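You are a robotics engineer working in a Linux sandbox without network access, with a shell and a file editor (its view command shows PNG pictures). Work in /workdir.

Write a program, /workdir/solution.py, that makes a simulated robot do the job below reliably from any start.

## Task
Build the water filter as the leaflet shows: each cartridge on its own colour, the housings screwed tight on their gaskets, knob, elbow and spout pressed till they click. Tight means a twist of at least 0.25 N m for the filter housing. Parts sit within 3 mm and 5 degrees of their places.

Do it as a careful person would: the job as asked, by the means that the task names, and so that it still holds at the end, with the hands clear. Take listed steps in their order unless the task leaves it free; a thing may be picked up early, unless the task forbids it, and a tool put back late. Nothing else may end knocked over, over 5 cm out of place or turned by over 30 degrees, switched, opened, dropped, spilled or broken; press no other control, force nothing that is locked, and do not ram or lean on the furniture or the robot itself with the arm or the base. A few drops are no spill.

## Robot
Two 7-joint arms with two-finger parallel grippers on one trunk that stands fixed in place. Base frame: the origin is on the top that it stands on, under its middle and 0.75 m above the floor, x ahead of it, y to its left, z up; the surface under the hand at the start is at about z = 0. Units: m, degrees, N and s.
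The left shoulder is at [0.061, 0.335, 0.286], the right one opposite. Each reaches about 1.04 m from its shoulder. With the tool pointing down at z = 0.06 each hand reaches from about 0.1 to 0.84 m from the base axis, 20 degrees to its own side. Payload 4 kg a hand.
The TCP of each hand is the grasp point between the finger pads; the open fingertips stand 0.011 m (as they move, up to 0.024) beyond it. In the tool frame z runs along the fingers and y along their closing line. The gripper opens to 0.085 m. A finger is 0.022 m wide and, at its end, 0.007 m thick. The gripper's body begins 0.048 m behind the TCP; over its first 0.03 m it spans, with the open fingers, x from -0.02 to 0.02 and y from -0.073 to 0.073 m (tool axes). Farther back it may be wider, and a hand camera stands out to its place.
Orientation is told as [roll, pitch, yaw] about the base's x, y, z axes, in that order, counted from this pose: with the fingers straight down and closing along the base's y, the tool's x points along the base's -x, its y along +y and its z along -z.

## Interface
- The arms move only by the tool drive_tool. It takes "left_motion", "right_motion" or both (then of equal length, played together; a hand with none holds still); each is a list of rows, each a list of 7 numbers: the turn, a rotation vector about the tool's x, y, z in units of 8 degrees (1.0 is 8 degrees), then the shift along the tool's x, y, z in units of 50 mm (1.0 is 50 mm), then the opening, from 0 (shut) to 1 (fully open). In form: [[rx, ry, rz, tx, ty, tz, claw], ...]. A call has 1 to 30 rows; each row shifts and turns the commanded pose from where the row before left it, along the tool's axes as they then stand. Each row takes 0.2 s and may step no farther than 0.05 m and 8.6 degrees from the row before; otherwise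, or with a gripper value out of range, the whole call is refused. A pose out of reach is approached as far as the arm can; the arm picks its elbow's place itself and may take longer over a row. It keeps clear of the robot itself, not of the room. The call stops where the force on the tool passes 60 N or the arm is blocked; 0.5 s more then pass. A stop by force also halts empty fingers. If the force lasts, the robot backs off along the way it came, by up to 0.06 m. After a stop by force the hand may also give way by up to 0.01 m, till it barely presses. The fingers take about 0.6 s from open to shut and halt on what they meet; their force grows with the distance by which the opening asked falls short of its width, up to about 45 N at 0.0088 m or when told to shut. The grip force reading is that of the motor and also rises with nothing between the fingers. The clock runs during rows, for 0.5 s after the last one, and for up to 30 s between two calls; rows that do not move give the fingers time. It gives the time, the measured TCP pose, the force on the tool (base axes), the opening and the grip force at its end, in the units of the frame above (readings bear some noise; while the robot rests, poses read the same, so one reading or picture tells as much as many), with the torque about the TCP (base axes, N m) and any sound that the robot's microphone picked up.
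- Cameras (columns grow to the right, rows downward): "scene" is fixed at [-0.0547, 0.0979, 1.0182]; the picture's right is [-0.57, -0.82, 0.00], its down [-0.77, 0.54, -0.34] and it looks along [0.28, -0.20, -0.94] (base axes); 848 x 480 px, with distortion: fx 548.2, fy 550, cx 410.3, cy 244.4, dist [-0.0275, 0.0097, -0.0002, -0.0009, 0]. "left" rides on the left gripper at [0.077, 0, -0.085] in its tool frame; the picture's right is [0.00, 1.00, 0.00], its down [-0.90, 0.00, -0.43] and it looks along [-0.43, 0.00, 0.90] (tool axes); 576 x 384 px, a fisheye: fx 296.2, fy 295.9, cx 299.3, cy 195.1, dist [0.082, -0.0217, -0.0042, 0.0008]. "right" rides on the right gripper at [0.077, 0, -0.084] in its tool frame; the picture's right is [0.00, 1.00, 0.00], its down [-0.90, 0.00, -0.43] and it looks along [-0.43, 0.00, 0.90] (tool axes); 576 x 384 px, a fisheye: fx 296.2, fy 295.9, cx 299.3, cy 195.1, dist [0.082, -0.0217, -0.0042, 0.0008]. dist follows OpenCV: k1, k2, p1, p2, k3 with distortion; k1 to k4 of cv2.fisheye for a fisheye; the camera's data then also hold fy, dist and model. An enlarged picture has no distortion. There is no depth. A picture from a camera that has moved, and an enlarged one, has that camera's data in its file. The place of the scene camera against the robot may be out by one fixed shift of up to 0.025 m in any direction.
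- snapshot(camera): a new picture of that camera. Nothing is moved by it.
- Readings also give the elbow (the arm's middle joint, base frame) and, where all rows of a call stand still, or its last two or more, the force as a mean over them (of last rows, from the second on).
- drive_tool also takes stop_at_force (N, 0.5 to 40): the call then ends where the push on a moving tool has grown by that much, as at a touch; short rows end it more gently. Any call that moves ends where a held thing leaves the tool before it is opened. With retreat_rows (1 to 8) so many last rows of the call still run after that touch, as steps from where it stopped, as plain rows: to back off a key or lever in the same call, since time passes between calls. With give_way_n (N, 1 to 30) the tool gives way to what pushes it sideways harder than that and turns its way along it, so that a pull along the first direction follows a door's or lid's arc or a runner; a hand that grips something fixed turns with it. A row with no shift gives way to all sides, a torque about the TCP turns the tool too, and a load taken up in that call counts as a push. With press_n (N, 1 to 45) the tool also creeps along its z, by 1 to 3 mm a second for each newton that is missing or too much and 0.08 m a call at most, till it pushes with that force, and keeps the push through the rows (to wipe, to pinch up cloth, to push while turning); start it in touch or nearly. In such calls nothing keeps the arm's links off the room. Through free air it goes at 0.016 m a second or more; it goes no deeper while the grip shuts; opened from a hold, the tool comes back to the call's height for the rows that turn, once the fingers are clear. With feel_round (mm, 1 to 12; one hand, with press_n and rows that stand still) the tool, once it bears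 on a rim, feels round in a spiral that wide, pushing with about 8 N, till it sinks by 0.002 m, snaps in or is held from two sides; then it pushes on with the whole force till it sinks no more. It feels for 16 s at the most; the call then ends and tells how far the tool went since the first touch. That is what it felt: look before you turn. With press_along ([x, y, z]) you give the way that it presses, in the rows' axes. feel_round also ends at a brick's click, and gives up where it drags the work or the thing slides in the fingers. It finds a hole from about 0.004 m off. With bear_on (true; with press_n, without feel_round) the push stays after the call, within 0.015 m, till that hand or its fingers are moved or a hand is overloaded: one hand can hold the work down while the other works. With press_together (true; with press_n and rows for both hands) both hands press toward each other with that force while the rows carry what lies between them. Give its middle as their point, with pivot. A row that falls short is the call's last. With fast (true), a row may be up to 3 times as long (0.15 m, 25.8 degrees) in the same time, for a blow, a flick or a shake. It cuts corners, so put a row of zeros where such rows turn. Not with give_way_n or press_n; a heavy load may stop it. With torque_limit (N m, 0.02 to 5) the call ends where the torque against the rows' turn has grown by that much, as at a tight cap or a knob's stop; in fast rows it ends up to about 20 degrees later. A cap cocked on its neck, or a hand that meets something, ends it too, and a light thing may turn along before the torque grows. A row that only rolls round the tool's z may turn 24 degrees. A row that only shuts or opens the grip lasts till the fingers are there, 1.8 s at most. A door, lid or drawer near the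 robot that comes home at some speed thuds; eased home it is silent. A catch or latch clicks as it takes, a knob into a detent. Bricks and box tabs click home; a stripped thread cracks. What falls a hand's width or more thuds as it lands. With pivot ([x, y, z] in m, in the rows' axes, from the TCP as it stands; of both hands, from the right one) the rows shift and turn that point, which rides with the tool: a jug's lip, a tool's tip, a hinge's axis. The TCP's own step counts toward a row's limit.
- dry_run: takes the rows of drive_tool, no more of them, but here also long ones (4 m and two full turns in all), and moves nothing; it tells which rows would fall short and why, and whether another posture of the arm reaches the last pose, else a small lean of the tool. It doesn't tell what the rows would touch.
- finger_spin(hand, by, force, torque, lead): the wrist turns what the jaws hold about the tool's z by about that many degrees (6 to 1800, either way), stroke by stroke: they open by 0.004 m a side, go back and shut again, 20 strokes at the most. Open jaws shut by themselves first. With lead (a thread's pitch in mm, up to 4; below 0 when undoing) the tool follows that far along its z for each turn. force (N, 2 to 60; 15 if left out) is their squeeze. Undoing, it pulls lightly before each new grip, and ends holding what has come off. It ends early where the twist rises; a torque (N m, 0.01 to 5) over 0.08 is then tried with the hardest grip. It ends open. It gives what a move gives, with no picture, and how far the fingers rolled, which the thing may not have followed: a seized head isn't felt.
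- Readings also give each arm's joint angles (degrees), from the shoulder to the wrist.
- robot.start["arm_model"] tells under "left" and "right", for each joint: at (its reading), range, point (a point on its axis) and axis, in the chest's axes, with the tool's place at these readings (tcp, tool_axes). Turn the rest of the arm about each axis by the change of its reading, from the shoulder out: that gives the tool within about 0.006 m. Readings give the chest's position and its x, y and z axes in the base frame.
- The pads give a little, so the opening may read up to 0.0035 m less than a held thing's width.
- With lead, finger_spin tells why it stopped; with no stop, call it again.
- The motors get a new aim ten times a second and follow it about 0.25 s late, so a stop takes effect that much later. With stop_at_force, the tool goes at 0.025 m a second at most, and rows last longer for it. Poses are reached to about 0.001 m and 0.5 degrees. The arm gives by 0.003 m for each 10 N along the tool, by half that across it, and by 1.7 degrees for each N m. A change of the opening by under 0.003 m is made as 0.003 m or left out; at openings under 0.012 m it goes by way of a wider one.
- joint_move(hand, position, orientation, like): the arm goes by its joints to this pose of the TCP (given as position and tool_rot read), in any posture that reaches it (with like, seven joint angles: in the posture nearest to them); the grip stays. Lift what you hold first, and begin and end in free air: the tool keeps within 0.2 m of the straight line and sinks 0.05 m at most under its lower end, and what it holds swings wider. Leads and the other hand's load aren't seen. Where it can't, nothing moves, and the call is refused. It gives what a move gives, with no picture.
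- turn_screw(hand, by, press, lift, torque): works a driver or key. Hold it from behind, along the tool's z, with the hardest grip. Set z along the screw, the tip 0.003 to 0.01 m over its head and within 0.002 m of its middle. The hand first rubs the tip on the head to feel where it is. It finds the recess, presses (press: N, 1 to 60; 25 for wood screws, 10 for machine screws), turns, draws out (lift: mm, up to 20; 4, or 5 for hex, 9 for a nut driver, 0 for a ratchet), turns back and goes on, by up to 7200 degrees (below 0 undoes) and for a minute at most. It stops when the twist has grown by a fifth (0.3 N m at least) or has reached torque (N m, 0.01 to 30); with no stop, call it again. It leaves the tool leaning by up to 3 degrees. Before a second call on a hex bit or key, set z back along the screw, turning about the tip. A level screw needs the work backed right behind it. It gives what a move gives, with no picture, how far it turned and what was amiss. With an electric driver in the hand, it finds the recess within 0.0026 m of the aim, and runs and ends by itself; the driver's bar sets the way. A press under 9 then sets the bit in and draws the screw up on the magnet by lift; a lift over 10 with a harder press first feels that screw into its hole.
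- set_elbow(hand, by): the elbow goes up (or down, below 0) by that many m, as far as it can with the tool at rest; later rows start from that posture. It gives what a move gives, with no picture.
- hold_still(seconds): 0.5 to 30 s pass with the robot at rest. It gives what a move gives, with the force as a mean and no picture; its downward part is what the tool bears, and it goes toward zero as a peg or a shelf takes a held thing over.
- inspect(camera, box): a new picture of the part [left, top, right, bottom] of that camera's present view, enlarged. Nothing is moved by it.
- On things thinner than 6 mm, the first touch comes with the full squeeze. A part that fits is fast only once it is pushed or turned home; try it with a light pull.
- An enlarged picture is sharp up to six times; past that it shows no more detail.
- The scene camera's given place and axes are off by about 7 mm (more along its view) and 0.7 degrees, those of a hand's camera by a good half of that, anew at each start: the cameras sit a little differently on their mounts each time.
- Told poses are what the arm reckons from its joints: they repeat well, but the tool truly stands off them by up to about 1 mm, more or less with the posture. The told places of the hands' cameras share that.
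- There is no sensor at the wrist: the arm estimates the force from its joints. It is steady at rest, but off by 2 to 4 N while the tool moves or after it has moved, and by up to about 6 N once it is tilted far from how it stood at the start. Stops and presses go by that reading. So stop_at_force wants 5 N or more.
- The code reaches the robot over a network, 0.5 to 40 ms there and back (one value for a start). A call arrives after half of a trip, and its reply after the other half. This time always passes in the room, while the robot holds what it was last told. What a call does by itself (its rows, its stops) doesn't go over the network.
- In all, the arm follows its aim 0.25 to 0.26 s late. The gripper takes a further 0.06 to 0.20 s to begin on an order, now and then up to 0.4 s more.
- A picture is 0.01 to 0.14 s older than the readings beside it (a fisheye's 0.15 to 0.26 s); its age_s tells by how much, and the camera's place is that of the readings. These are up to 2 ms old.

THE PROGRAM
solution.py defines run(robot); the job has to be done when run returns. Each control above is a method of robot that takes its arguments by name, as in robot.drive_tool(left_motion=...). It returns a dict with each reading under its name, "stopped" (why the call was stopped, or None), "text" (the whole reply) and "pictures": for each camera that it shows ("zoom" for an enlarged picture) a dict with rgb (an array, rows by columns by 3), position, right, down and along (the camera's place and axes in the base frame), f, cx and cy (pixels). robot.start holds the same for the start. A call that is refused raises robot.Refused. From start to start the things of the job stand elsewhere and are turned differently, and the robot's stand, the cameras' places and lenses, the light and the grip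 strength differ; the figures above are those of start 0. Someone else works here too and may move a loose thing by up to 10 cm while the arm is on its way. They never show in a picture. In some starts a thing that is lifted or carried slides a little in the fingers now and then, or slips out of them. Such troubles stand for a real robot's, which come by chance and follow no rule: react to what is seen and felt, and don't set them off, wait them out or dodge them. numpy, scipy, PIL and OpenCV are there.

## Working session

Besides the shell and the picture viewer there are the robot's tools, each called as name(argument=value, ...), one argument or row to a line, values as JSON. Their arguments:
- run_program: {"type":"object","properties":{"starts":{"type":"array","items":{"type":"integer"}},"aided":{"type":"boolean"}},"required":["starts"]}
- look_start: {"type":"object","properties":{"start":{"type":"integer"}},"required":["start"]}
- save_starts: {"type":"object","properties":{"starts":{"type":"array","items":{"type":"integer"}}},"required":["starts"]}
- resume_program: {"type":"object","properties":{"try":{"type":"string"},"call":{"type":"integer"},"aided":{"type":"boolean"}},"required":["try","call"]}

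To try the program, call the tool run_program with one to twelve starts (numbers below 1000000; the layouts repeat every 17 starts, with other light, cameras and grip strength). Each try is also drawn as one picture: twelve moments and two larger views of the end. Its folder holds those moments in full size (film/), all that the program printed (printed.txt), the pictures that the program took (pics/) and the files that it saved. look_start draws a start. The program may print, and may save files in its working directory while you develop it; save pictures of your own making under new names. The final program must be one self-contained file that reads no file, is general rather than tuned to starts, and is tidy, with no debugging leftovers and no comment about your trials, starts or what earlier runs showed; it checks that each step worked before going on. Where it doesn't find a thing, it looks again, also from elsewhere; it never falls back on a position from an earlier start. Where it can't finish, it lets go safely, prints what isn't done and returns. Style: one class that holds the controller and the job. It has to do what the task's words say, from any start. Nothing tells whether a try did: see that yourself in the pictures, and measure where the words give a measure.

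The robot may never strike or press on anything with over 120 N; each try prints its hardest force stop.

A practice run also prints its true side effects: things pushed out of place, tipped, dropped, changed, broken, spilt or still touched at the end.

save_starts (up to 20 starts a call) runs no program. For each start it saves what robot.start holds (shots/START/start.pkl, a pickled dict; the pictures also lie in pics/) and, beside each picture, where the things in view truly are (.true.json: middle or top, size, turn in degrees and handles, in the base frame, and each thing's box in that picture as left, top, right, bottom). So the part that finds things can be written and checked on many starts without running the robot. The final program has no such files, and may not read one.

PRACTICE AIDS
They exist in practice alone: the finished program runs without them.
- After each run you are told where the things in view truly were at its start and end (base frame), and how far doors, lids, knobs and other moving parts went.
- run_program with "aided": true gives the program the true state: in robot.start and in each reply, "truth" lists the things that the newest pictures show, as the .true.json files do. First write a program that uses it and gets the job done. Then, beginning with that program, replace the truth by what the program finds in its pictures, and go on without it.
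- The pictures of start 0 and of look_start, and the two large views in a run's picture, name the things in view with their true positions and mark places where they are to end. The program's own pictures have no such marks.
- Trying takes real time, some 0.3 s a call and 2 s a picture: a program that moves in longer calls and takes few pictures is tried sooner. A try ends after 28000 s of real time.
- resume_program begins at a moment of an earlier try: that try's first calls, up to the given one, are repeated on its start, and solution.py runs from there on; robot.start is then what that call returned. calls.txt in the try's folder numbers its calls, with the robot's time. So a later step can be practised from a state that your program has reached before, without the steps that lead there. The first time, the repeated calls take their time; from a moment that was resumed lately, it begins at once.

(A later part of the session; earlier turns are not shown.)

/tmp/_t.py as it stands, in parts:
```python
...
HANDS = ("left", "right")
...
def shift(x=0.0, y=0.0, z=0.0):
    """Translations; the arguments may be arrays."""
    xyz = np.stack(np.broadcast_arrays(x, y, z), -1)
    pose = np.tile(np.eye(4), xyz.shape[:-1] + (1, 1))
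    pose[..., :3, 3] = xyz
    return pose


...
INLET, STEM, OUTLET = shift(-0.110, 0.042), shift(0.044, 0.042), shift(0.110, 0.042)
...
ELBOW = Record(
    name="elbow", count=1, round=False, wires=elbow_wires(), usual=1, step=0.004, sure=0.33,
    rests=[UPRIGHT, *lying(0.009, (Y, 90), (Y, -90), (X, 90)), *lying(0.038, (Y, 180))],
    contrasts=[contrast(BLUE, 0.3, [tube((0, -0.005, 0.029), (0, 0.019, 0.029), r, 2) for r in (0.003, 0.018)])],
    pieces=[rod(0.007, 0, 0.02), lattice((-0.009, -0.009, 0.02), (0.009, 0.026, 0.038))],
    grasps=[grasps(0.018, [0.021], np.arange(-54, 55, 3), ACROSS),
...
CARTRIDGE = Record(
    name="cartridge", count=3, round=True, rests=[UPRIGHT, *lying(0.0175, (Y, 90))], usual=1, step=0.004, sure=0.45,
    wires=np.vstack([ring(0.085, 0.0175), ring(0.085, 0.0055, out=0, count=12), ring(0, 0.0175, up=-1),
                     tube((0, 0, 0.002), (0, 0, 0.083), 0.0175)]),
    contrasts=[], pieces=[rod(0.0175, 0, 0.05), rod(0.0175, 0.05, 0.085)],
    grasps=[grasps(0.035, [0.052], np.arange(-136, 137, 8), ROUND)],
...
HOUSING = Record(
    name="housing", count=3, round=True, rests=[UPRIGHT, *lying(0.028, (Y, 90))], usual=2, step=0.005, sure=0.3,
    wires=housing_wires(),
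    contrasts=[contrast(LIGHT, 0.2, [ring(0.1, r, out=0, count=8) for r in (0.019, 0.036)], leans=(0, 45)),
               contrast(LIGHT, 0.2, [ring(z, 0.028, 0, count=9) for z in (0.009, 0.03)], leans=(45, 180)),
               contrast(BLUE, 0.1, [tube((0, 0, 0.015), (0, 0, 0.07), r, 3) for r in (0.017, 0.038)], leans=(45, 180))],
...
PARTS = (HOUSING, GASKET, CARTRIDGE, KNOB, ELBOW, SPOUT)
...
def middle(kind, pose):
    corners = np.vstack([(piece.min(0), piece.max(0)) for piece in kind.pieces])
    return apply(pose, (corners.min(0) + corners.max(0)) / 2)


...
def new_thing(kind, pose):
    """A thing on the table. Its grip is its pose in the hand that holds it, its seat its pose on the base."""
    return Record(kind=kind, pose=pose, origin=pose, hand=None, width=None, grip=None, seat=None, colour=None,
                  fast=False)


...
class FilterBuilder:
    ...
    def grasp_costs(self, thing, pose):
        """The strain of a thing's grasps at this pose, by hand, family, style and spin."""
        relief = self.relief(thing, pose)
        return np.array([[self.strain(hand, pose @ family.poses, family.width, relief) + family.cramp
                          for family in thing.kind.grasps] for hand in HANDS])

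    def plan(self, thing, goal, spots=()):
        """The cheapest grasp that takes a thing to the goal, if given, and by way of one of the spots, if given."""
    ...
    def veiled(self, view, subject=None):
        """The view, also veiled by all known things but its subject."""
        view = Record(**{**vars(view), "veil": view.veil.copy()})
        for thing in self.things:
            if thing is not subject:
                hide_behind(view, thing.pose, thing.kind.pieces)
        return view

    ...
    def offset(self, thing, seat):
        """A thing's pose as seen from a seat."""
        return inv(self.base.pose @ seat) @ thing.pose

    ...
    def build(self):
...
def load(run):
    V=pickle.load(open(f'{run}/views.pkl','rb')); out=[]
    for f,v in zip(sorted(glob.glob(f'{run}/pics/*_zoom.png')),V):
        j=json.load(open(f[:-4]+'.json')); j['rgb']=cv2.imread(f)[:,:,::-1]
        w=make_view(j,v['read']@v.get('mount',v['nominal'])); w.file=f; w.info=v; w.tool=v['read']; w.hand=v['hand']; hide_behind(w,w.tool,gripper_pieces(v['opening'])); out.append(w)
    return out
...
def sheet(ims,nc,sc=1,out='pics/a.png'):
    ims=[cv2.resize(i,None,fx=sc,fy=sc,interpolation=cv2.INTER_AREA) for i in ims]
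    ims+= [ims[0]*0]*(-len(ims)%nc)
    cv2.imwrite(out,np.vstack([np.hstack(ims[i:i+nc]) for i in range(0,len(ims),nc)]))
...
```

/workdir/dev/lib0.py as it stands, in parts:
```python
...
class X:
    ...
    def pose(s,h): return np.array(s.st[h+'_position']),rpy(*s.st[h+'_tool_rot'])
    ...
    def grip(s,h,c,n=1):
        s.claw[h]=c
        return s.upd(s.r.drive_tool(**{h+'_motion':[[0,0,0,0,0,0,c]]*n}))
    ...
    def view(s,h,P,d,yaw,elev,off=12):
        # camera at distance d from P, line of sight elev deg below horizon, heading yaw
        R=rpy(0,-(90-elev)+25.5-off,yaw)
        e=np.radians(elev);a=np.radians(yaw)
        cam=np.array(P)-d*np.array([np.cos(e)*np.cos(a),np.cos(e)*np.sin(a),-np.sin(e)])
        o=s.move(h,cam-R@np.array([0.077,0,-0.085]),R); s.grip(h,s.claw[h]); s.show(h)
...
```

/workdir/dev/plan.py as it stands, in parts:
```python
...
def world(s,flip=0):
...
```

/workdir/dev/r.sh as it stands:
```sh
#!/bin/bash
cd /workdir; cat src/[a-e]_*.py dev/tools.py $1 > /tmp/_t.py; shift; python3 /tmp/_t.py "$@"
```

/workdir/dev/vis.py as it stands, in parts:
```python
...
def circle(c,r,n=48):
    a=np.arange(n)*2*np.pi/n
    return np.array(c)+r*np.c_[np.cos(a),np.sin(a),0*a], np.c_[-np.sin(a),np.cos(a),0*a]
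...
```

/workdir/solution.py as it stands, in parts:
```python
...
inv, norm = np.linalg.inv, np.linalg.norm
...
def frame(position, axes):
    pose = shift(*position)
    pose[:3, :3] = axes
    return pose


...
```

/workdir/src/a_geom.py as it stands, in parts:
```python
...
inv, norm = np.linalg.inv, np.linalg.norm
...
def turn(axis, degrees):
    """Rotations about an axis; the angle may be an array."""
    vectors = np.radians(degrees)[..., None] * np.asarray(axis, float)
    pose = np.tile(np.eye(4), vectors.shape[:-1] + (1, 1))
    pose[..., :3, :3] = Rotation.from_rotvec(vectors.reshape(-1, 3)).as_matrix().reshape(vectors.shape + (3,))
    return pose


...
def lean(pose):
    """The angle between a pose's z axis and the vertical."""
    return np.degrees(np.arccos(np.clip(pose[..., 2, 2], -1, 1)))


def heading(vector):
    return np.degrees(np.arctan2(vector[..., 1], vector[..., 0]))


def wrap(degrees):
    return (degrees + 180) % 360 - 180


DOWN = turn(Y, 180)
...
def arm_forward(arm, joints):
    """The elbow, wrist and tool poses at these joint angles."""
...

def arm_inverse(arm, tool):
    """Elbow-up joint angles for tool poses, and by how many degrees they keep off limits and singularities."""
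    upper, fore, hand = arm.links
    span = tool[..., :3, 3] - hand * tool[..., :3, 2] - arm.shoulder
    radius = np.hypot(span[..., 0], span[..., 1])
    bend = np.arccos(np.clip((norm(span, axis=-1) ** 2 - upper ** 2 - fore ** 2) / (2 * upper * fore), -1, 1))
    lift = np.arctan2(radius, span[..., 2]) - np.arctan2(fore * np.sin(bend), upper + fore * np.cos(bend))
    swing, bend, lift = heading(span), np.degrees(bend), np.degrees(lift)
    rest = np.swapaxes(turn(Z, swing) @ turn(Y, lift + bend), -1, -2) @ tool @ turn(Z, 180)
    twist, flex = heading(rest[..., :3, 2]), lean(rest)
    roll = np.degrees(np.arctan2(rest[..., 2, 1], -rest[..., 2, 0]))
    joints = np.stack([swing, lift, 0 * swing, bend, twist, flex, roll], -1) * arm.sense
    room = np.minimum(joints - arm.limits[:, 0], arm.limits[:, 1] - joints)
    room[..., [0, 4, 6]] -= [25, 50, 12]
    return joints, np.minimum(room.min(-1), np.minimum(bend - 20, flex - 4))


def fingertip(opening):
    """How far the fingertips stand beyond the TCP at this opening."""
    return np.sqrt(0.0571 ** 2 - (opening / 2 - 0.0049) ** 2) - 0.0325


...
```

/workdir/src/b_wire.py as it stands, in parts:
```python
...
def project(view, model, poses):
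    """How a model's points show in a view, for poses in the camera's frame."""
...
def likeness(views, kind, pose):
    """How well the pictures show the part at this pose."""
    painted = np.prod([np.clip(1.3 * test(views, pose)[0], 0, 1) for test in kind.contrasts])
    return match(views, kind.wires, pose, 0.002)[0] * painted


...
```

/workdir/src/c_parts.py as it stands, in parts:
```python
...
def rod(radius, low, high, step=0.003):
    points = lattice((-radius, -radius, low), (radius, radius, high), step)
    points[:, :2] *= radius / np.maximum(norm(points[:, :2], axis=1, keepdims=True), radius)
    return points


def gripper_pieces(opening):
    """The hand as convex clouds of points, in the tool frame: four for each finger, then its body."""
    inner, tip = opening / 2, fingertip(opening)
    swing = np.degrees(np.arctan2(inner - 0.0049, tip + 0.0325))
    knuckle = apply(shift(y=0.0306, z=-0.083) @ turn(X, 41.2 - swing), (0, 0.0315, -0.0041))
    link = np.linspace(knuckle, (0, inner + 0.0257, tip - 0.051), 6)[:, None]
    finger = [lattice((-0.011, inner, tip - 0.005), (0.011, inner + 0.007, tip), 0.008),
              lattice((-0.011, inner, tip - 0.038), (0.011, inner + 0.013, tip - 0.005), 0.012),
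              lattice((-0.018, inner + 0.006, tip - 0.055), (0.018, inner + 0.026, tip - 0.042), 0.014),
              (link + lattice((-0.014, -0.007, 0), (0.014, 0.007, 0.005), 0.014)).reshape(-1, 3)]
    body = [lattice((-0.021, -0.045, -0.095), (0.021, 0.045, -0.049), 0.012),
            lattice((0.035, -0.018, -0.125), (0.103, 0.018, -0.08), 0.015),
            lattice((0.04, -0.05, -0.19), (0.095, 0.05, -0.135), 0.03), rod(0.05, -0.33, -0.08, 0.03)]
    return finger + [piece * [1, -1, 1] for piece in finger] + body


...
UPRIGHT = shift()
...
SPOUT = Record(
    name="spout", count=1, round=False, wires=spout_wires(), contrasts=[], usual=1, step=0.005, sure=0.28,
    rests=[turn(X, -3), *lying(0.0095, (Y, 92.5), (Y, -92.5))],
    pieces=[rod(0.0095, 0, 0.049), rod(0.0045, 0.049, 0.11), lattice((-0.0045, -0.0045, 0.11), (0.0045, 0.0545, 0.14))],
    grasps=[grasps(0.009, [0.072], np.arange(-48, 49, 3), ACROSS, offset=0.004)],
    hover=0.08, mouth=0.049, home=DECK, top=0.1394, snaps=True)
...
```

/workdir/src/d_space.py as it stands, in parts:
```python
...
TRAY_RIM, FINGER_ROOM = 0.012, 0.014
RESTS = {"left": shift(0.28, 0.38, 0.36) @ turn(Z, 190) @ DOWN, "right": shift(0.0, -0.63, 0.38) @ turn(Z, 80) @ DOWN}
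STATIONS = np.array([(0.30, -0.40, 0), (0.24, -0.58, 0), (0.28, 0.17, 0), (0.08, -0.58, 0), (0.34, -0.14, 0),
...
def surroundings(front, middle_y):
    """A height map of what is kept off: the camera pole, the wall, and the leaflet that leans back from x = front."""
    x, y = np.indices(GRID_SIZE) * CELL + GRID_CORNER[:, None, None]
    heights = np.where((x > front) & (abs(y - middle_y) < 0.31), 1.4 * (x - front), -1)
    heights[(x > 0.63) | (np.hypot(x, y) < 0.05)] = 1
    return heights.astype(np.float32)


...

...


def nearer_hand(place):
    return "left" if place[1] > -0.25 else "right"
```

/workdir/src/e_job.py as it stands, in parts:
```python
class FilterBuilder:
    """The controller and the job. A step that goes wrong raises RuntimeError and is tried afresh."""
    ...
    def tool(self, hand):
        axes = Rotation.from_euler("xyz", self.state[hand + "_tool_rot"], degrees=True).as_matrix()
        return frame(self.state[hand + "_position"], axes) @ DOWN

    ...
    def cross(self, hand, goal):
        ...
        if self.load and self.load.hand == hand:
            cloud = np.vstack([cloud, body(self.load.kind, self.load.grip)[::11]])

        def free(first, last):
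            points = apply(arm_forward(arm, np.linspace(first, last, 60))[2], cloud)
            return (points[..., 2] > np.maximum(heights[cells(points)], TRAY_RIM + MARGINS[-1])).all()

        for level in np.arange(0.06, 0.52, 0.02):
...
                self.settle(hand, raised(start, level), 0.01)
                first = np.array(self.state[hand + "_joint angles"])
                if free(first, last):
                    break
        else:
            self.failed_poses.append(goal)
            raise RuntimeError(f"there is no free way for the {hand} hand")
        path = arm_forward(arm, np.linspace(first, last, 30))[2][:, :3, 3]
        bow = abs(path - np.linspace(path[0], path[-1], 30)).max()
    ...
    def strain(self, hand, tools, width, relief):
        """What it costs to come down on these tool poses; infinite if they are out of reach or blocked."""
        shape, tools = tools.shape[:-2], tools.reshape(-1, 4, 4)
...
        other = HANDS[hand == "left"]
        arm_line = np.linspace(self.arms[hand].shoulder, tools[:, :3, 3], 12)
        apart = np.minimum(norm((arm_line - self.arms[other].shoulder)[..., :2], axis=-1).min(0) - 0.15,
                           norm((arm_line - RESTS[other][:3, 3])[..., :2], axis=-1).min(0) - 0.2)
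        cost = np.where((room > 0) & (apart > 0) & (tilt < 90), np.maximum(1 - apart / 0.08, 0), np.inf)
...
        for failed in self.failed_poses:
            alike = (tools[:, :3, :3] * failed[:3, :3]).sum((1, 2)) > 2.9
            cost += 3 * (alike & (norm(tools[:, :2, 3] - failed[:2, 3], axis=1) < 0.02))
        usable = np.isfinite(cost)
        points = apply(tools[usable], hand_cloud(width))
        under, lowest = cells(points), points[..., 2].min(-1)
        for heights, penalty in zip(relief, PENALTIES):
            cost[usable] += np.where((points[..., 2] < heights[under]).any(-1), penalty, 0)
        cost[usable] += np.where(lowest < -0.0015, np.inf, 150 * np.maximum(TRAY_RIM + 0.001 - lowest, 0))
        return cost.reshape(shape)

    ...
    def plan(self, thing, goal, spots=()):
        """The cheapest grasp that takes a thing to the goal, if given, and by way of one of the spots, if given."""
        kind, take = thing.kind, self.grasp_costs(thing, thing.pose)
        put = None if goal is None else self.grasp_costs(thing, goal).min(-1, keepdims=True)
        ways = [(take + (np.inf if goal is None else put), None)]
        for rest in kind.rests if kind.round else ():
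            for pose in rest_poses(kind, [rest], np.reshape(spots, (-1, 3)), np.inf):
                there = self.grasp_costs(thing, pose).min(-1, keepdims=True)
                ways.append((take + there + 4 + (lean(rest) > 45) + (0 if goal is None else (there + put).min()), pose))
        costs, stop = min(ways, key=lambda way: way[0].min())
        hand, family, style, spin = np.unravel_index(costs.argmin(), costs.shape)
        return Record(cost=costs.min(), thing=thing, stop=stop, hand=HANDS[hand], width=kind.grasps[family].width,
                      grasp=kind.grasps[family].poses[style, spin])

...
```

View /workdir/pics/a.png

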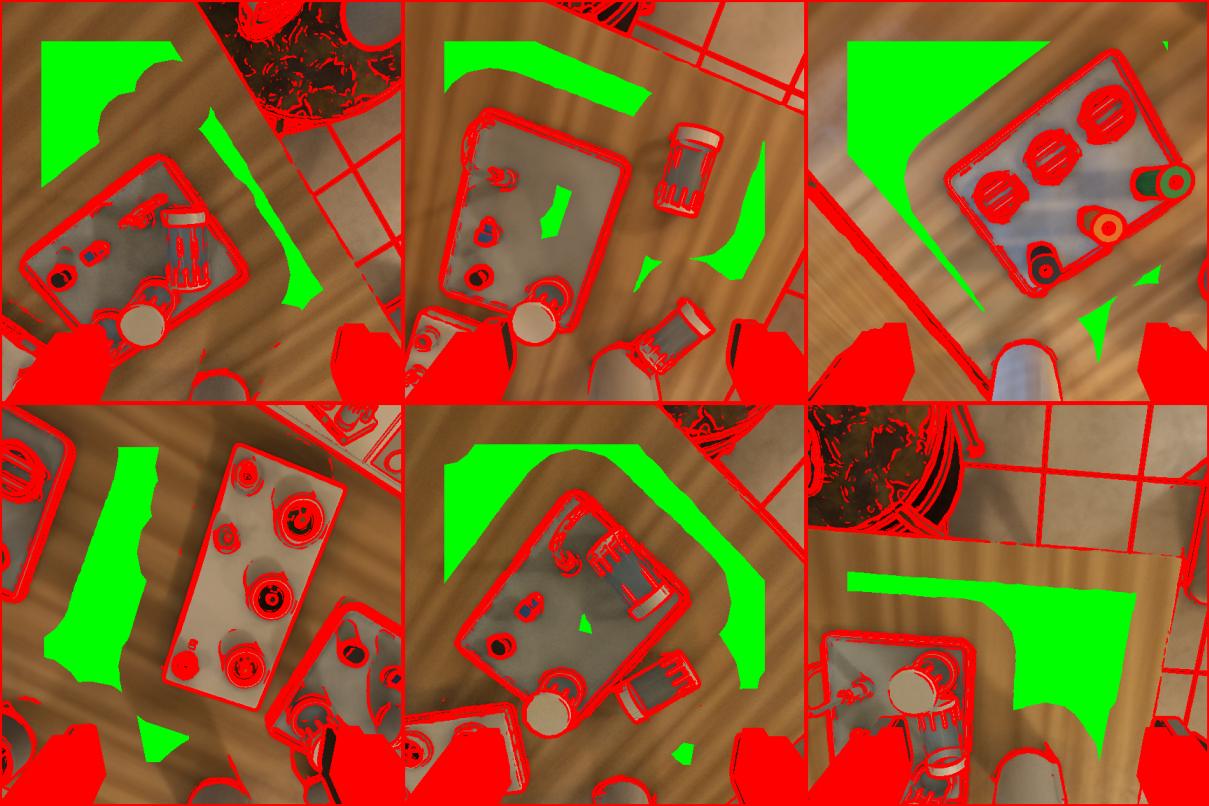

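```bash
cd /workdir && cat > /tmp/p2.py <<'E'
exec(open('dev/plan.py').read().split('rng=np')[0])
rng=np.random.default_rng(1)
for s in (11,29,15,14):
    J=world(s%17)
    if s!=14: J.things=[t for t in J.things if t.kind is not HOUSING]+[new_thing(HOUSING,p) for n,p in pickle.load(open(f'dev/things{s}.pkl','rb')) if n=='housing']
    t=[t for t in J.things if t.kind is ELBOW][0]; G=J.base.pose@INLET@shift(z=.03)
    print(s,t.pose[:2,3],G[:2,3],J.plan(t,G).cost)
    if s not in (11,29): continue
    a,b=J.grasp_costs(t,t.pose),J.grasp_costs(t,G)
    f=lambda c:''.join('.' if np.isinf(x) else str(min(9,int(x))) for x in c)
    for h in (0,1):
        for fam in (0,1):
            for c in (a,b): print(HANDS[h][0],fam,f(c[h,fam,0::2,0]),f(c[h,fam,1::2,0][::-1]))
E
dev/r.sh /tmp/p2.py
```

```text
11 [ 0.305  -0.4805] [ 0.1806 -0.1964] inf
l 0 3333333.............................. 4333222..............................
l 0 ............21000000000011222........ ........................33222........
l 1 ..................................... .....................................
l 1 .................00001111111111222222 .............2111111111111111111256..
r 0 44433333333311111122114.............. ...........3222......................
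r 0 .......................222........... .......................2211112.......
r 1 .631111011114........................ .....................................
r 1 ..................................... .....................11110000011255..
29 [ 0.355  -0.4305] [ 0.2414 -0.1807] inf
l 0 ..555555............................. 36555554.............................
l 0 ............10000000000001122........ ...........................22........
l 1 ..................................... .....................................
l 1 2111111000000000000000000001111111223 222111111100000000000000000000112....
r 0 ..555555............................. .....................................
r 0 .................22211111223......... .................21111100000001111112
r 1 ....622111114........................ .....................................
r 1 .................22222............... .................2111000000000112....
15 [ 0.255  -0.4805] [ 0.2764 -0.3134] 1.8084546115834728
14 [ 0.311  -0.4675] [ 0.1749 -0.2357] 7.705674721601492
```

```bash
cd /workdir && python3 - <<'E'
p='src/a_geom.py'; s=open(p).read()
a=s.index('def arm_inverse'); b=s.index('def fingertip')
s=s[:a]+'''def euler_angles(pose):
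    """The turns about z, y and z again that make up a rotation."""
    return np.stack([heading(pose[..., :3, 2]), lean(pose), heading(pose[..., 2, :2] * [-1, 1])], -1)


def arm_inverse(arm, tool, swivel=0):
    """Joint angles for tool poses, with the elbow up or swung aside by swivel.

    Also tells by how many degrees they keep off limits and singularities.
    """
    upper, fore, hand = arm.links
    span = tool[..., :3, 3] - hand * tool[..., :3, 2] - arm.shoulder
    length, radius = norm(span, axis=-1), norm(span[..., :2], axis=-1)
    bend = np.arccos(np.clip((length ** 2 - upper ** 2 - fore ** 2) / (2 * upper * fore), -1, 1))
    lift = np.arctan2(radius, span[..., 2]) - np.arctan2(fore * np.sin(bend), upper + fore * np.cos(bend))
    bend, lift = np.degrees(bend), np.degrees(lift)
    upper_arm = turn(span / length[..., None], swivel) @ turn(Z, heading(span)) @ turn(Y, lift)
    shoulder = euler_angles(upper_arm)
    shoulder = np.where(abs(shoulder[..., 2:]) > 90, wrap(shoulder * [1, -1, 1] + [180, 0, 180]), shoulder)
    wrist = euler_angles(np.swapaxes(upper_arm @ turn(Y, bend), -1, -2) @ tool @ turn(Z, 180))
    joints = np.concatenate([shoulder, bend[..., None], wrist], -1) * arm.sense
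    room = np.minimum(joints - arm.limits[:, 0], arm.limits[:, 1] - joints) - [25, 0, 0, 0, 50, 0, 12]
    return joints, np.minimum(room.min(-1), np.minimum(bend - 20, wrist[..., 1] - 4))


def posture(arm, tools):
    """For coming down on tool poses: the cost of the best posture, infinite if there is none, and its swivel."""
    swivels, costs = np.array([0, 30, -30]), []
    for swivel in swivels:
        joints, room = arm_inverse(arm, np.array([raised(tools, level) for level in (0, 0.14, 0.28)]), swivel)
        cost = np.maximum(15 - room.min(0), 0) / 8 + 1.5 * (abs(joints[..., 6]).max(0) / 150) ** 4 + abs(swivel) / 25
        costs.append(np.where((room.min(0) > 0) & (np.ptp(joints, axis=0).max(-1) < 60), cost, np.inf))
    return np.min(costs, axis=0), swivels[np.argmin(costs, axis=0)]


'''+s[b:]
s=s.replace('''def wrap(''','''def raised(pose, level):
    return shift(z=np.maximum(level - pose[..., 2, 3], 0)) @ pose


def wrap(''')
open(p,'w').write(s)
p='src/d_space.py'; s=open(p).read()
a=s.index('def raised'); b=s.index('def nearer_hand'); s=s[:a]+s[b:]
open(p,'w').write(s)
p='src/c_parts.py'; s=open(p).read()
s=s.replace("0.03), rod(0.05, -0.33, -0.08, 0.03)]","0.03),\n            rod(0.04, -0.15, -0.08, 0.018), rod(0.05, -0.33, -0.15, 0.03)]")
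open(p,'w').write(s)
p='src/e_job.py'; s=open(p).read()
s=s.replace('''        joints, room = arm_inverse(self.arms[hand], raised(tools, np.array([[0], [0.12], [0.2], [0.28]])))
        room, tilt = room.min(0), 180 - lean(tools)
        other = HANDS[hand == "left"]
''','''        other, tilt = HANDS[hand == "left"], 180 - lean(tools)
''')
s=s.replace('''        cost = np.where((room > 0) & (apart > 0) & (tilt < 90), np.maximum(1 - apart / 0.08, 0), np.inf)
        cost += (tilt / 40) ** 2 + 4 * abs(tools[:, 2, 1]) + np.maximum(15 - room, 0) / 8 + (joints[0, :, 6] / 200) ** 2
''','''        cost = np.maximum(1 - apart / 0.08, 0) + (tilt / 40) ** 2 + 4 * abs(tools[:, 2, 1])
        cost[(apart < 0) | (tilt > 80) | (abs(tools[:, 2, 1]) > 0.55)] = np.inf
        cost[np.isfinite(cost)] += posture(self.arms[hand], tools[np.isfinite(cost)])[0]
''')
s=s.replace('''            (first, last), room = arm_inverse(arm, raised(np.array([start, goal]), level))
            if room[1] > -5 and free(first, last):
''','''            first = arm_inverse(arm, raised(start, level), posture(arm, start)[1])[0]
            last, room = arm_inverse(arm, raised(goal, level), posture(arm, goal)[1])
            if room > -5 and free(first, last):
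''')
s=s.replace("for rest in kind.rests if kind.round else ():","for rest in [UPRIGHT, *kind.rests[1:]][kind is SPOUT:]:")
open(p,'w').write(s)
E
cat > /tmp/k.py <<'E'
J=FilterBuilder(Record(start=pickle.load(open('shots/0/start.pkl','rb'))))
for h in HANDS:
  for sw in (0,30,-30):
    T=shift(*np.random.uniform((.1,-.3,0),(.5,.3,.5),(500,3)).T)@turn(Z,np.random.uniform(0,360,500))@turn(Y,np.random.uniform(-50,50,500))@DOWN
    q,r=arm_inverse(J.arms[h],T,sw); print(h,sw,abs(arm_forward(J.arms[h],q)[2]-T)[r>0].max(),(r>0).mean())
  print(posture(J.arms[h],RESTS[h]),arm_inverse(J.arms[h],RESTS[h]))
E
dev/r.sh /tmp/k.py; dev/r.sh /tmp/p2.py | grep -v "^[lr]";  dev/r.sh dev/plan.py 2 | sed -E 's/ [gc][LR][0-9]\.[0-9]\/[0-9]+//g'
```

```text
left 0 2.1589676603369272e-13 0.704
left 30 2.3037127760972e-15 0.66
left -30 2.942091015256665e-15 0.648
(np.float64(1.8176677946754449e-07), np.int64(0)) (array([-12.7986, -11.9849,   0.    , 107.0639,   0.    ,  84.9209,   2.7986]), np.float64(32.07905306145666))
right 0 2.2870594307278225e-14 0.692
right 30 2.858824288409778e-15 0.666
right -30 1.4988010832439613e-15 0.678
(np.float64(8.245069871597378e-09), np.int64(0)) (array([-101.2916,   -1.089 ,   -0.    ,   94.1826,    0.    ,   86.9064,    1.2916]), np.float64(30.0935839338958))
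11 [ 0.305  -0.4805] [ 0.1806 -0.1964] 9.917602327961143
29 [ 0.355  -0.4305] [ 0.2414 -0.1807] 12.658159680834109
15 [ 0.255  -0.4805] [ 0.2764 -0.3134] 1.8042560223535127
14 [ 0.311  -0.4675] [ 0.1749 -0.2357] 7.727040724910017
0  eR2.4/6 kR0.6/6 hL0.3/0 hR1.0/15 h_L4.6/33 sR0.3/3 5s
1  eR1.9/0 kR1.0/18 hR1.2/24 h_R6.8/26 h_R10.4/30* sR5.9/33 7s
2  eyR2.0/20 kR0.7/12 hR1.0/24 h_R4.8/41 h_R6.3/41 sR0.5/3 5s
3  eyR1.8/33 kR0.6/6 hR0.2/8 hR0.7/24 h_R4.5/41 sR0.2/0 5s
4  eR2.9/15 kR0.6/6 hR0.5/16 h_R8.0/22 h_R11.9/26 sR0.5/3 5s
5  eR2.6/6 kR0.6/6 hR0.3/15 hR0.8/15 h_R10.5/22 sR0.3/3 5s
6  eR3.1/8 kR0.7/12 hR1.0/24 h_R4.5/41 h_L9.5/56 sR0.2/0 5s
7  eyR1.3/27 kR0.6/5 hR0.5/15 hR0.7/23 h_R4.5/50 sR0.2/0 5s
8  eyR1.8/17 kR0.7/11 hR1.1/23 h_R4.8/41 h_R7.7/49 sR0.2/0 5s
9  eyR1.8/33 kL0.7/12 hR0.6/15 hR1.4/32 h_R6.5/27 sR1.4/3 5s
10  eyR2.0/20 kR0.6/6 hR0.9/24 h_R4.7/33 h_R7.8/14 sR0.2/0 5s
11  eR6.9/15 kR0.7/12 hR1.2/24 h_R13.5/22 h_R13.0/31 sR0.3/3 5s
12  eR4.1/0 kR0.6/6 hR0.7/24 h_L4.1/35 h_R6.6/49 sR0.3/3 5s
13  eyR2.0/20 kR0.6/6 hR0.4/15 hR0.7/24 h_R4.5/33 sR0.2/0 5s
14  eR7.7/42 kR0.7/12 hR1.0/24 h_R6.3/26 h_R8.8/26 sR0.4/3 5s
15  eyR1.8/33 kR1.2/18 gLinf/0 hR1.9/32 h_R5.0/41 h_R5.3/26 sR1.9/8 5s
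16  eR1.0/0 kR0.6/6 hR0.9/24 h_R5.8/50 h_R6.5/26 sR0.8/8 5s
```

```bash
cd /workdir && cat > /tmp/k.py <<'E'
L=[(pickle.load(open(f'shots/{s}/start.pkl','rb')),s) for s in range(17)]
L.sort(key=lambda a:-a[0]['left_position'][1])
print([(s,a['left_position']) for a,s in L[:3]], [(s,a['right_position']) for a,s in L[:0]])
print('start z',[min(a[h+'_position'][2] for a,s in L) for h in HANDS],'max x',[max(a[h+'_position'][0] for a,s in L) for h in HANDS])
sheet([a['pictures']['left']['rgb'][:,:,::-1] for a,s in L[:2]],2)
E
dev/r.sh /tmp/k.py
```

```text
[(0, [0.4491, 0.0994, 0.3056]), (5, [0.4598, -0.0061, 0.3593]), (7, [0.4593, -0.0113, 0.3582])] []
start z [0.2622, 0.2445] max x [0.5434, 0.4993]
```

View /workdir/pics/a.png

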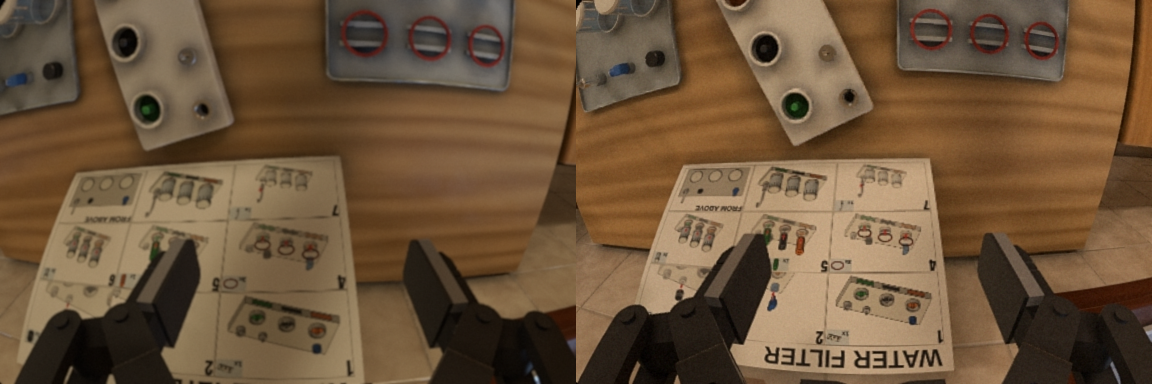

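```bash
cd /workdir && python3 - <<'E'
p='src/d_space.py'; s=open(p).read()
s=s.replace('shift(0.28, 0.38, 0.36) @ turn(Z, 190)','shift(0.46, 0.42, 0.42) @ turn(Z, 190)').replace("(x > 0.63)","(x > 0.67)")
open(p,'w').write(s)
E
cat > dev/debug.py <<'E'


# ======== development logging ========
import pickle as _pk, traceback as _tb, time as _tm
np.set_printoptions(precision=4, suppress=True, linewidth=250)
_LOG = open('log.txt', 'w'); _S = Record(n=0, job=None, fits=[], pics=0)
def _p(*a): print('%6.1f' % _S.job.state['time_s'], *a, file=_LOG, flush=True)
def _ps(p): return '(%.1f %.1f %.1f|%.1f %.1f %.1f)' % (*p[:3, 3] * 1e3, *Rotation.from_matrix(p[:3, :3]).as_rotvec(degrees=True))
def _draw(view, model, pose, text):
    im = view.rgb[:, :, ::-1].astype(np.uint8).copy(); q = project(view, model, inv(view.camera) @ pose)
    for u in q.at[0][q.seen[0]]: cv2.circle(im, (int(u[0] * 16), int(u[1] * 16)), 16, (0, 255, 255), -1, cv2.LINE_AA, 4)
    _S.n += 1; cv2.putText(im, '%d %s' % (_S.n, text), (5, 22), 0, .7, (255, 255, 255), 2); cv2.imwrite('fit%03d.jpg' % _S.n, im)
_bf = best_fit
def best_fit(view, model, poses, sigma):
    s, p = _bf(view, model, poses, sigma); name = next((k.name for k in PARTS if k.wires is model), 'base')
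    _draw(view, model, p, '%s %.2f' % (name, s)); _S.last = '#%d %.2f' % (_S.n, s)
    _S.fits.append(dict(n=_S.n, pic=view.pic, name=name, camera=view.camera, tool=view.tool, pose=p, score=s, veil=cv2.imencode('.png', np.uint16(np.minimum(view.veil, 6) * 1e4))[1], model=model if name == 'base' else None, prior=poses.reshape(-1,4,4)[len(poses.reshape(-1,4,4))//2]))
    return s, p
def _wrap(name, before=None, after=None):
    f = getattr(FilterBuilder, name)
    def g(self, *a, **k):
        _S.job = self; c = before(self, *a, **k) if before else None
        r = f(self, *a, **k)
        if after: after(self, r, c, *a, **k)
        return r
    setattr(FilterBuilder, name, g)
def _call(J, r, c, control, **k):
    st = J.state; h = k.get('hand') or ('left' if 'left_motion' in k else 'right' if 'right_motion' in k else None)
    if not h: return
    ex = [l[:260] for l in st['text'].split('\n') if not l.startswith(('left', 'right', 'time_s', 'chest', 'stops so', 'stopped in'))]
    o = {a: b for a, b in k.items() if a in ('stop_at_force', 'press_n', 'feel_round')}
    _p('      .', control[0], h[0], len(k.get(h + '_motion', [])), (np.array(st[h + '_position']) * 1e3).round(1).tolist(), 'F', st[h + '_contact_force'], 'T', st[h + '_ft_torque'][2], 'w', st[h + '_gripper_width'], 'q', [round(st[h + '_joint angles'][i]) for i in (2, 6)], *o.values(), (st['stopped'] or '')[:110], *ex)
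_wrap('call', after=_call)
def _look(J, r, c, *a, **k): _S.pics += 1; r.pic = _S.pics
_wrap('look', after=_look)
_wrap('follow', lambda J, t, *a: t.pose, lambda J, r, c, t, *a: _p('   follow', t.kind.name, _S.last, r, 'd', _ps(frame(middle(t.kind, t.pose) - middle(t.kind, c), t.pose[:3, :3] @ c[:3, :3].T))))
_wrap('follow_load', lambda J, v: J.load.grip, lambda J, r, c, v: _p('   load', _S.last, 'd', _ps(frame(J.load.grip[:3, 3] - c[:3, 3], J.load.grip[:3, :3] @ c[:3, :3].T))))
_wrap('examine', after=lambda J, r, c, t, h, seat, *a: _p('   examine', _S.last, _ps(J.offset(t, seat)), 'lean %.1f' % lean(J.offset(t, seat)), t.fast))
_wrap('settle', after=lambda J, r, c, h, g, w=.0005: w < .001 and _p('      . settled', _ps(inv(g) @ J.tool(h))))
_wrap('detect', lambda J, *a: len(J.things), lambda J, r, c, v, k, *a: [(_p('  found', k.name, middle(k, t.pose), 'lean %d' % lean(t.pose), '%.2f' % likeness([J.veiled(x, t) for x in v], k, t.pose), t.colour if k is CARTRIDGE else '')) for t in J.things[c:]])
_wrap('calibrate', lambda J, h: J.mounts[h], lambda J, r, c, h: _p('calibrated', h, _ps(inv(c) @ J.mounts[h]), 'base', _ps(J.base.pose), np.round(J.neck_colours, 2).tolist()))
_wrap('choose', after=lambda J, r, *a: _p('  plan', r.thing.kind.name, r.hand, 'cost %.1f tilt %d w %.3f' % (r.cost, 180 - lean(r.thing.pose @ r.grasp), r.width), middle(r.thing.kind, r.thing.pose), 'lean %d' % lean(r.thing.pose), '' if r.stop is None else 'via ' + _ps(r.stop)))
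_wrap('install', lambda J, k, s: _p('INSTALL', k.name))
for _n in ('insert', 'tighten', 'push_home', 'survey', 'find_base', 'set_down'): _wrap(_n, lambda J, *a, _n=_n, **k: _p('  ' + _n))
_wrap('press', after=lambda J, r, *a: _p('   press', r))
_print = print
def print(*a, **k):
    _print(*a, **k)
    if 'file' not in k: _p('!!', *a)
def run(robot):
    J = _S.job = FilterBuilder(robot)
    if ONLY:
        inst = J.install; J.install = lambda k, s: k.name in ONLY and inst(k, s)
    try: J.build()
    except Exception: _p(_tb.format_exc()); _print('crashed')
    _p('END cpu %d' % _tm.process_time())
    _pk.dump(_S.fits, open('fits.pkl', 'wb'))
E
cat > dev/mk.sh <<'E'
#!/bin/bash
# dev/mk.sh final | dev/mk.sh [only kinds...]
cd /workdir
if [ "$1" = final ]; then cat src/[a-e]_*.py > solution.py; else (cat src/[a-e]_*.py dev/debug.py; echo "ONLY='$*'.split()") > solution.py; fi
python3 -m pyflakes solution.py 2>/dev/null | head; python3 -c "import runpy,os;os.chdir('/tmp');runpy.run_path('/workdir/solution.py')"
E
chmod +x dev/mk.sh; dev/mk.sh; dev/r.sh dev/plan.py 3 | grep -E "inf|\*"
```

```text
1  eR1.9/0 kR1.0/18 gR0.3/0 gL0.3/0 gL1.7/0 cL0.0/0 cR0.1/8 cR1.5/24 hR1.2/24 h_R6.7/26 h_R10.5/30* sR5.9/33 8s
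4  eR2.9/15 kR0.6/6 gL0.6/0 gR0.3/0 gL0.3/0 cL0.1/8 cR0.0/0 cR0.0/0 hR0.5/16 h_R7.9/22 h_R8.8/5* sR0.5/3 8s
8  eyR1.8/17 kR0.7/11 gR0.3/0 gL0.5/0 gL0.5/0 cR0.0/0 cL0.0/0 cR1.0/15 hR1.1/23 h_R4.5/33 h_R12.4/30* sR0.2/0 8s
14  eR7.7/42 kR0.7/12 gL1.1/0 gL0.3/0 gR0.3/0 cL0.8/0 cR0.1/8 cR0.6/0 hR1.0/24 h_R5.0/18 h_R9.1/13* sR0.4/3 8s
15  eyR1.8/33 kR1.2/18 gL0.3/0 gR0.6/0 gR0.3/0 cR0.1/8 cR0.3/8 cL1.6/32 hR1.9/32 h_R4.8/33 h_R11.8/14* sR1.9/8 8s
```

run_program(
  starts=[7],
)

```text
start 7: the program ran to its end; ended at 362 s after 247 calls; force stops 0; side effects: none; picture: runs/013_start7/film.png
truly, at the start (base frame, m): water filter base middle [0.384, -0.154, 0.028], turned -91.0 degrees; housing gasket middle [0.335, 0.071, 0.014], turned -1.0 degrees; sediment cartridge middle [0.236, 0.157, 0.047], turned -1.0 degrees; housing gasket middle [0.336, 0.155, 0.014], turned -1.0 degrees; carbon cartridge middle [0.238, 0.241, 0.047], turned -1.0 degrees; housing gasket middle [0.338, 0.239, 0.014], turned -1.0 degrees; mineral cartridge middle [0.235, 0.073, 0.047], turned -1.0 degrees; filter housing middle [0.256, -0.365, 0.054], turned 179.0 degrees; filter housing middle [0.254, -0.451, 0.054], turned 179.0 degrees; filter housing middle [0.286, -0.522, 0.032], turned -76.0 degrees; swivel spout middle [0.355, -0.533, 0.073], turned 179.0 degrees; inlet elbow middle [0.357, -0.435, 0.023], turned 179.0 degrees; tap knob middle [0.358, -0.362, 0.015], turned 179.0 degrees; filter housing tray middle [0.306, -0.451, 0.011], turned 179.0 degrees; water filter leaflet middle [0.609, -0.178, 0.133], turned -90.0 degrees; spray bottle trigger middle [0.5, -0.799, 0.097], turned to -0.0 degrees (shut 0.0, open 20.0)
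truly, at the end (base frame, m): water filter base middle [0.384, -0.154, 0.028], turned -91.0 degrees; housing gasket middle [0.375, -0.044, 0.042], turned -69.0 degrees; sediment cartridge middle [0.236, 0.157, 0.047], turned -1.0 degrees; housing gasket middle [0.281, -0.029, 0.002], turned 101.0 degrees; carbon cartridge middle [0.238, 0.241, 0.047], turned -1.0 degrees; housing gasket middle [0.273, 0.114, 0.006], turned -73.0 degrees; mineral cartridge middle [0.235, 0.073, 0.047], turned -1.0 degrees; filter housing middle [0.255, -0.365, 0.054], turned 179.0 degrees; filter housing middle [0.254, -0.451, 0.054], turned 179.0 degrees; filter housing middle [0.285, -0.522, 0.032], turned 89.0 degrees; swivel spout middle [0.355, -0.533, 0.073], turned 179.0 degrees; inlet elbow middle [0.437, -0.045, 0.049], turned -90.0 degrees; tap knob middle [0.425, -0.199, 0.053], turned -152.0 degrees
truly, parts that move: spray bottle trigger turns from 0 (shut) to 20 (open) degrees: -0 at the start, -0 to -0 on the way, -0 at the end
gasket: the gasket doesn't show in the hand
gasket: stopped (left hand): the held thing left the tool; the commanded pose is now the measured one
gasket: the fingers missed it
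gasket: the gasket doesn't show in the hand
gasket: there is no free way for the right hand
gasket: there is no free way for the right hand
gasket: there is no free way for the right hand
gasket: the gasket isn't where it was
Stopped, as the gasket couldn't be fitted. Not done: gasket, gasket, gasket, cartridge, cartridge, cartridge, housing, housing, housing, spout
```

```bash
cd /workdir/runs/013_start7 && grep -v "      \. " log.txt | cut -c1-200 | head -70
```

```text
  10.5   find_base
  40.6 calibrated left (0.6 -1.9 0.5|0.1 -0.1 0.1) base (382.4 -154.6 -0.8|0.0 0.0 -91.5) [[0.6399999856948853, -0.7799999713897705, 1.1200000047683716], [0.1899999976158142, -0.30000001192092896, 0.9
  49.5   find_base
  78.5 calibrated right (2.6 -2.4 -4.2|0.2 0.1 -0.1) base (382.7 -154.6 -1.0|-0.2 -0.0 -91.2) [[0.6499999761581421, -0.7300000190734863, 1.1200000047683716], [0.1899999976158142, -0.3100000023841858, 
  78.5 INSTALL elbow
  78.5   survey
  85.9   found housing [ 0.2554 -0.3648  0.0568] lean 0 0.69 
  85.9   found housing [ 0.2526 -0.4511  0.0532] lean 0 0.67 
  85.9   found housing [ 0.2853 -0.5209  0.0341] lean 90 0.36 
  85.9   found knob [ 0.3565 -0.362   0.0136] lean 0 0.71 
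  85.9   found elbow [ 0.3557 -0.4355  0.0219] lean 0 0.60 
  85.9   found spout [ 0.3547 -0.5353  0.0717] lean 3 0.42 
 102.1   found gasket [0.3362 0.155  0.0115] lean 0 0.75 
 102.1   found gasket [0.3376 0.2394 0.0109] lean 0 0.74 
 102.1   found gasket [0.3347 0.0708 0.0121] lean 0 0.73 
 102.1   found cartridge [0.2365 0.1566 0.0478] lean 0 0.83 [ 0.6516 -1.0221  1.3906]
 102.1   found cartridge [0.2379 0.2402 0.0481] lean 0 0.83 [ 0.1516 -0.1651  1.1159]
 102.1   found cartridge [0.2353 0.0732 0.0488] lean 0 0.82 [-0.5864 -0.7204  1.4339]
 102.1   plan elbow right cost 1.3 tilt 26 w 0.035 [ 0.3557 -0.4355  0.0219] lean 0 
 115.1    follow elbow #1 0.63 True d (0.2 0.3 0.2|1.5 0.6 0.4)
 119.6    follow elbow #2 0.50 True d (-0.1 0.2 -0.1|0.5 0.0 -0.3)
 123.5   insert
 130.9    load #3 0.52 d (-0.6 0.0 0.1|0.2 -0.7 0.3)
 130.9    follow base #4 0.61 True d (0.3 -0.5 0.4|0.0 -0.1 -0.0)
 134.4    load #5 0.47 d (-0.4 -0.5 0.2|0.8 -0.1 -0.2)
 134.4    follow base #6 0.56 True d (0.0 0.1 0.0|0.1 0.0 0.0)
 160.1    press True
 163.5    follow base #7 0.55 True d (0.3 0.1 0.1|0.0 -0.1 0.0)
 163.5    examine #8 0.62 (-0.3 -0.8 29.6|-1.9 0.2 0.1) lean 1.9 True
 163.5 INSTALL knob
 163.5   plan knob right cost 0.8 tilt 6 w 0.026 [ 0.3565 -0.362   0.0136] lean 0 
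 171.7    follow knob #9 0.54 True d (-0.9 0.2 -0.4|0.1 -0.1 -0.0)
 177.4    follow knob #10 0.49 True d (-0.0 -0.1 0.4|0.0 -0.0 0.0)
 181.9   insert
 186.1    load #11 0.65 d (-1.1 -0.2 0.8|0.1 -2.0 -0.0)
 186.1    follow base #12 0.66 True d (-1.1 0.6 -0.4|-0.0 0.0 0.1)
 189.6    load #13 0.59 d (0.7 -0.1 -0.7|0.1 1.4 -0.0)
 189.6    follow base #14 0.63 True d (0.2 -0.1 -0.3|0.0 0.0 -0.1)
 207.5    press True
 210.9    follow base #15 0.61 True d (0.2 -0.2 0.3|0.0 -0.0 -0.0)
 210.9    examine #16 0.77 (0.7 -1.0 40.5|-0.6 0.6 130.5) lean 0.6 True
 210.9 INSTALL gasket
 210.9   plan gasket right cost 0.5 tilt 0 w 0.006 [0.3347 0.0708 0.0121] lean 0 
 218.4    follow gasket #17 0.59 True d (-0.4 -0.7 0.3|-0.3 0.1 -0.0)
 223.7    follow gasket #18 0.54 True d (-0.0 -0.2 0.0|-0.1 0.1 -0.0)
 227.1   insert
 231.7    load #19 0.60 d (-0.6 0.0 -0.6|0.3 0.2 -0.0)
 231.7    follow base #20 0.57 True d (0.3 -0.1 -0.3|-0.0 -0.0 0.0)
 235.3 !! gasket: the gasket doesn't show in the hand
 236.8   survey
 261.0   found gasket [0.336  0.1598 0.0057] lean 0 0.46 
 261.0   plan gasket left cost 1.0 tilt 0 w 0.006 [0.3376 0.2394 0.0109] lean 0 
 271.5    follow gasket #22 0.68 True d (-0.8 -1.4 2.2|0.0 0.1 -0.0)
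 276.1    follow gasket #23 0.72 True d (0.1 -0.1 -0.2|-0.0 -0.0 0.0)
 280.9   insert
 283.4 !! gasket: stopped (left hand): the held thing left the tool; the commanded pose is now the measured one
 284.7   survey
 292.6   found gasket [0.2725 0.1142 0.006 ] lean 0 0.88 
 292.6   plan gasket left cost 4.8 tilt 0 w 0.006 [0.3362 0.155  0.0115] lean 0 
 299.6    follow gasket #24 0.69 True d (-1.0 -0.1 1.5|0.1 -0.0 -0.0)
 304.8    follow gasket #25 0.71 True d (0.2 -0.0 0.1|-0.1 0.0 -0.0)
 308.2 !! gasket: the fingers missed it
 308.2   plan gasket left cost 4.5 tilt 0 w 0.006 [0.3354 0.1548 0.0131] lean 0 
 313.1    follow gasket #26 0.67 True d (-1.0 0.1 0.2|0.1 -0.1 0.0)
 318.4    follow gasket #27 0.71 True d (-0.2 -0.2 -0.1|-0.0 0.1 0.0)
 322.0   insert
 327.3 !! gasket: the gasket doesn't show in the hand
 328.9   survey
 333.5   found gasket [ 0.282  -0.0301  0.0068] lean 0 0.77 
 333.5   plan gasket right cost 1.4 tilt 0 w 0.006 [0.336  0.1598 0.0057] lean 0 
```

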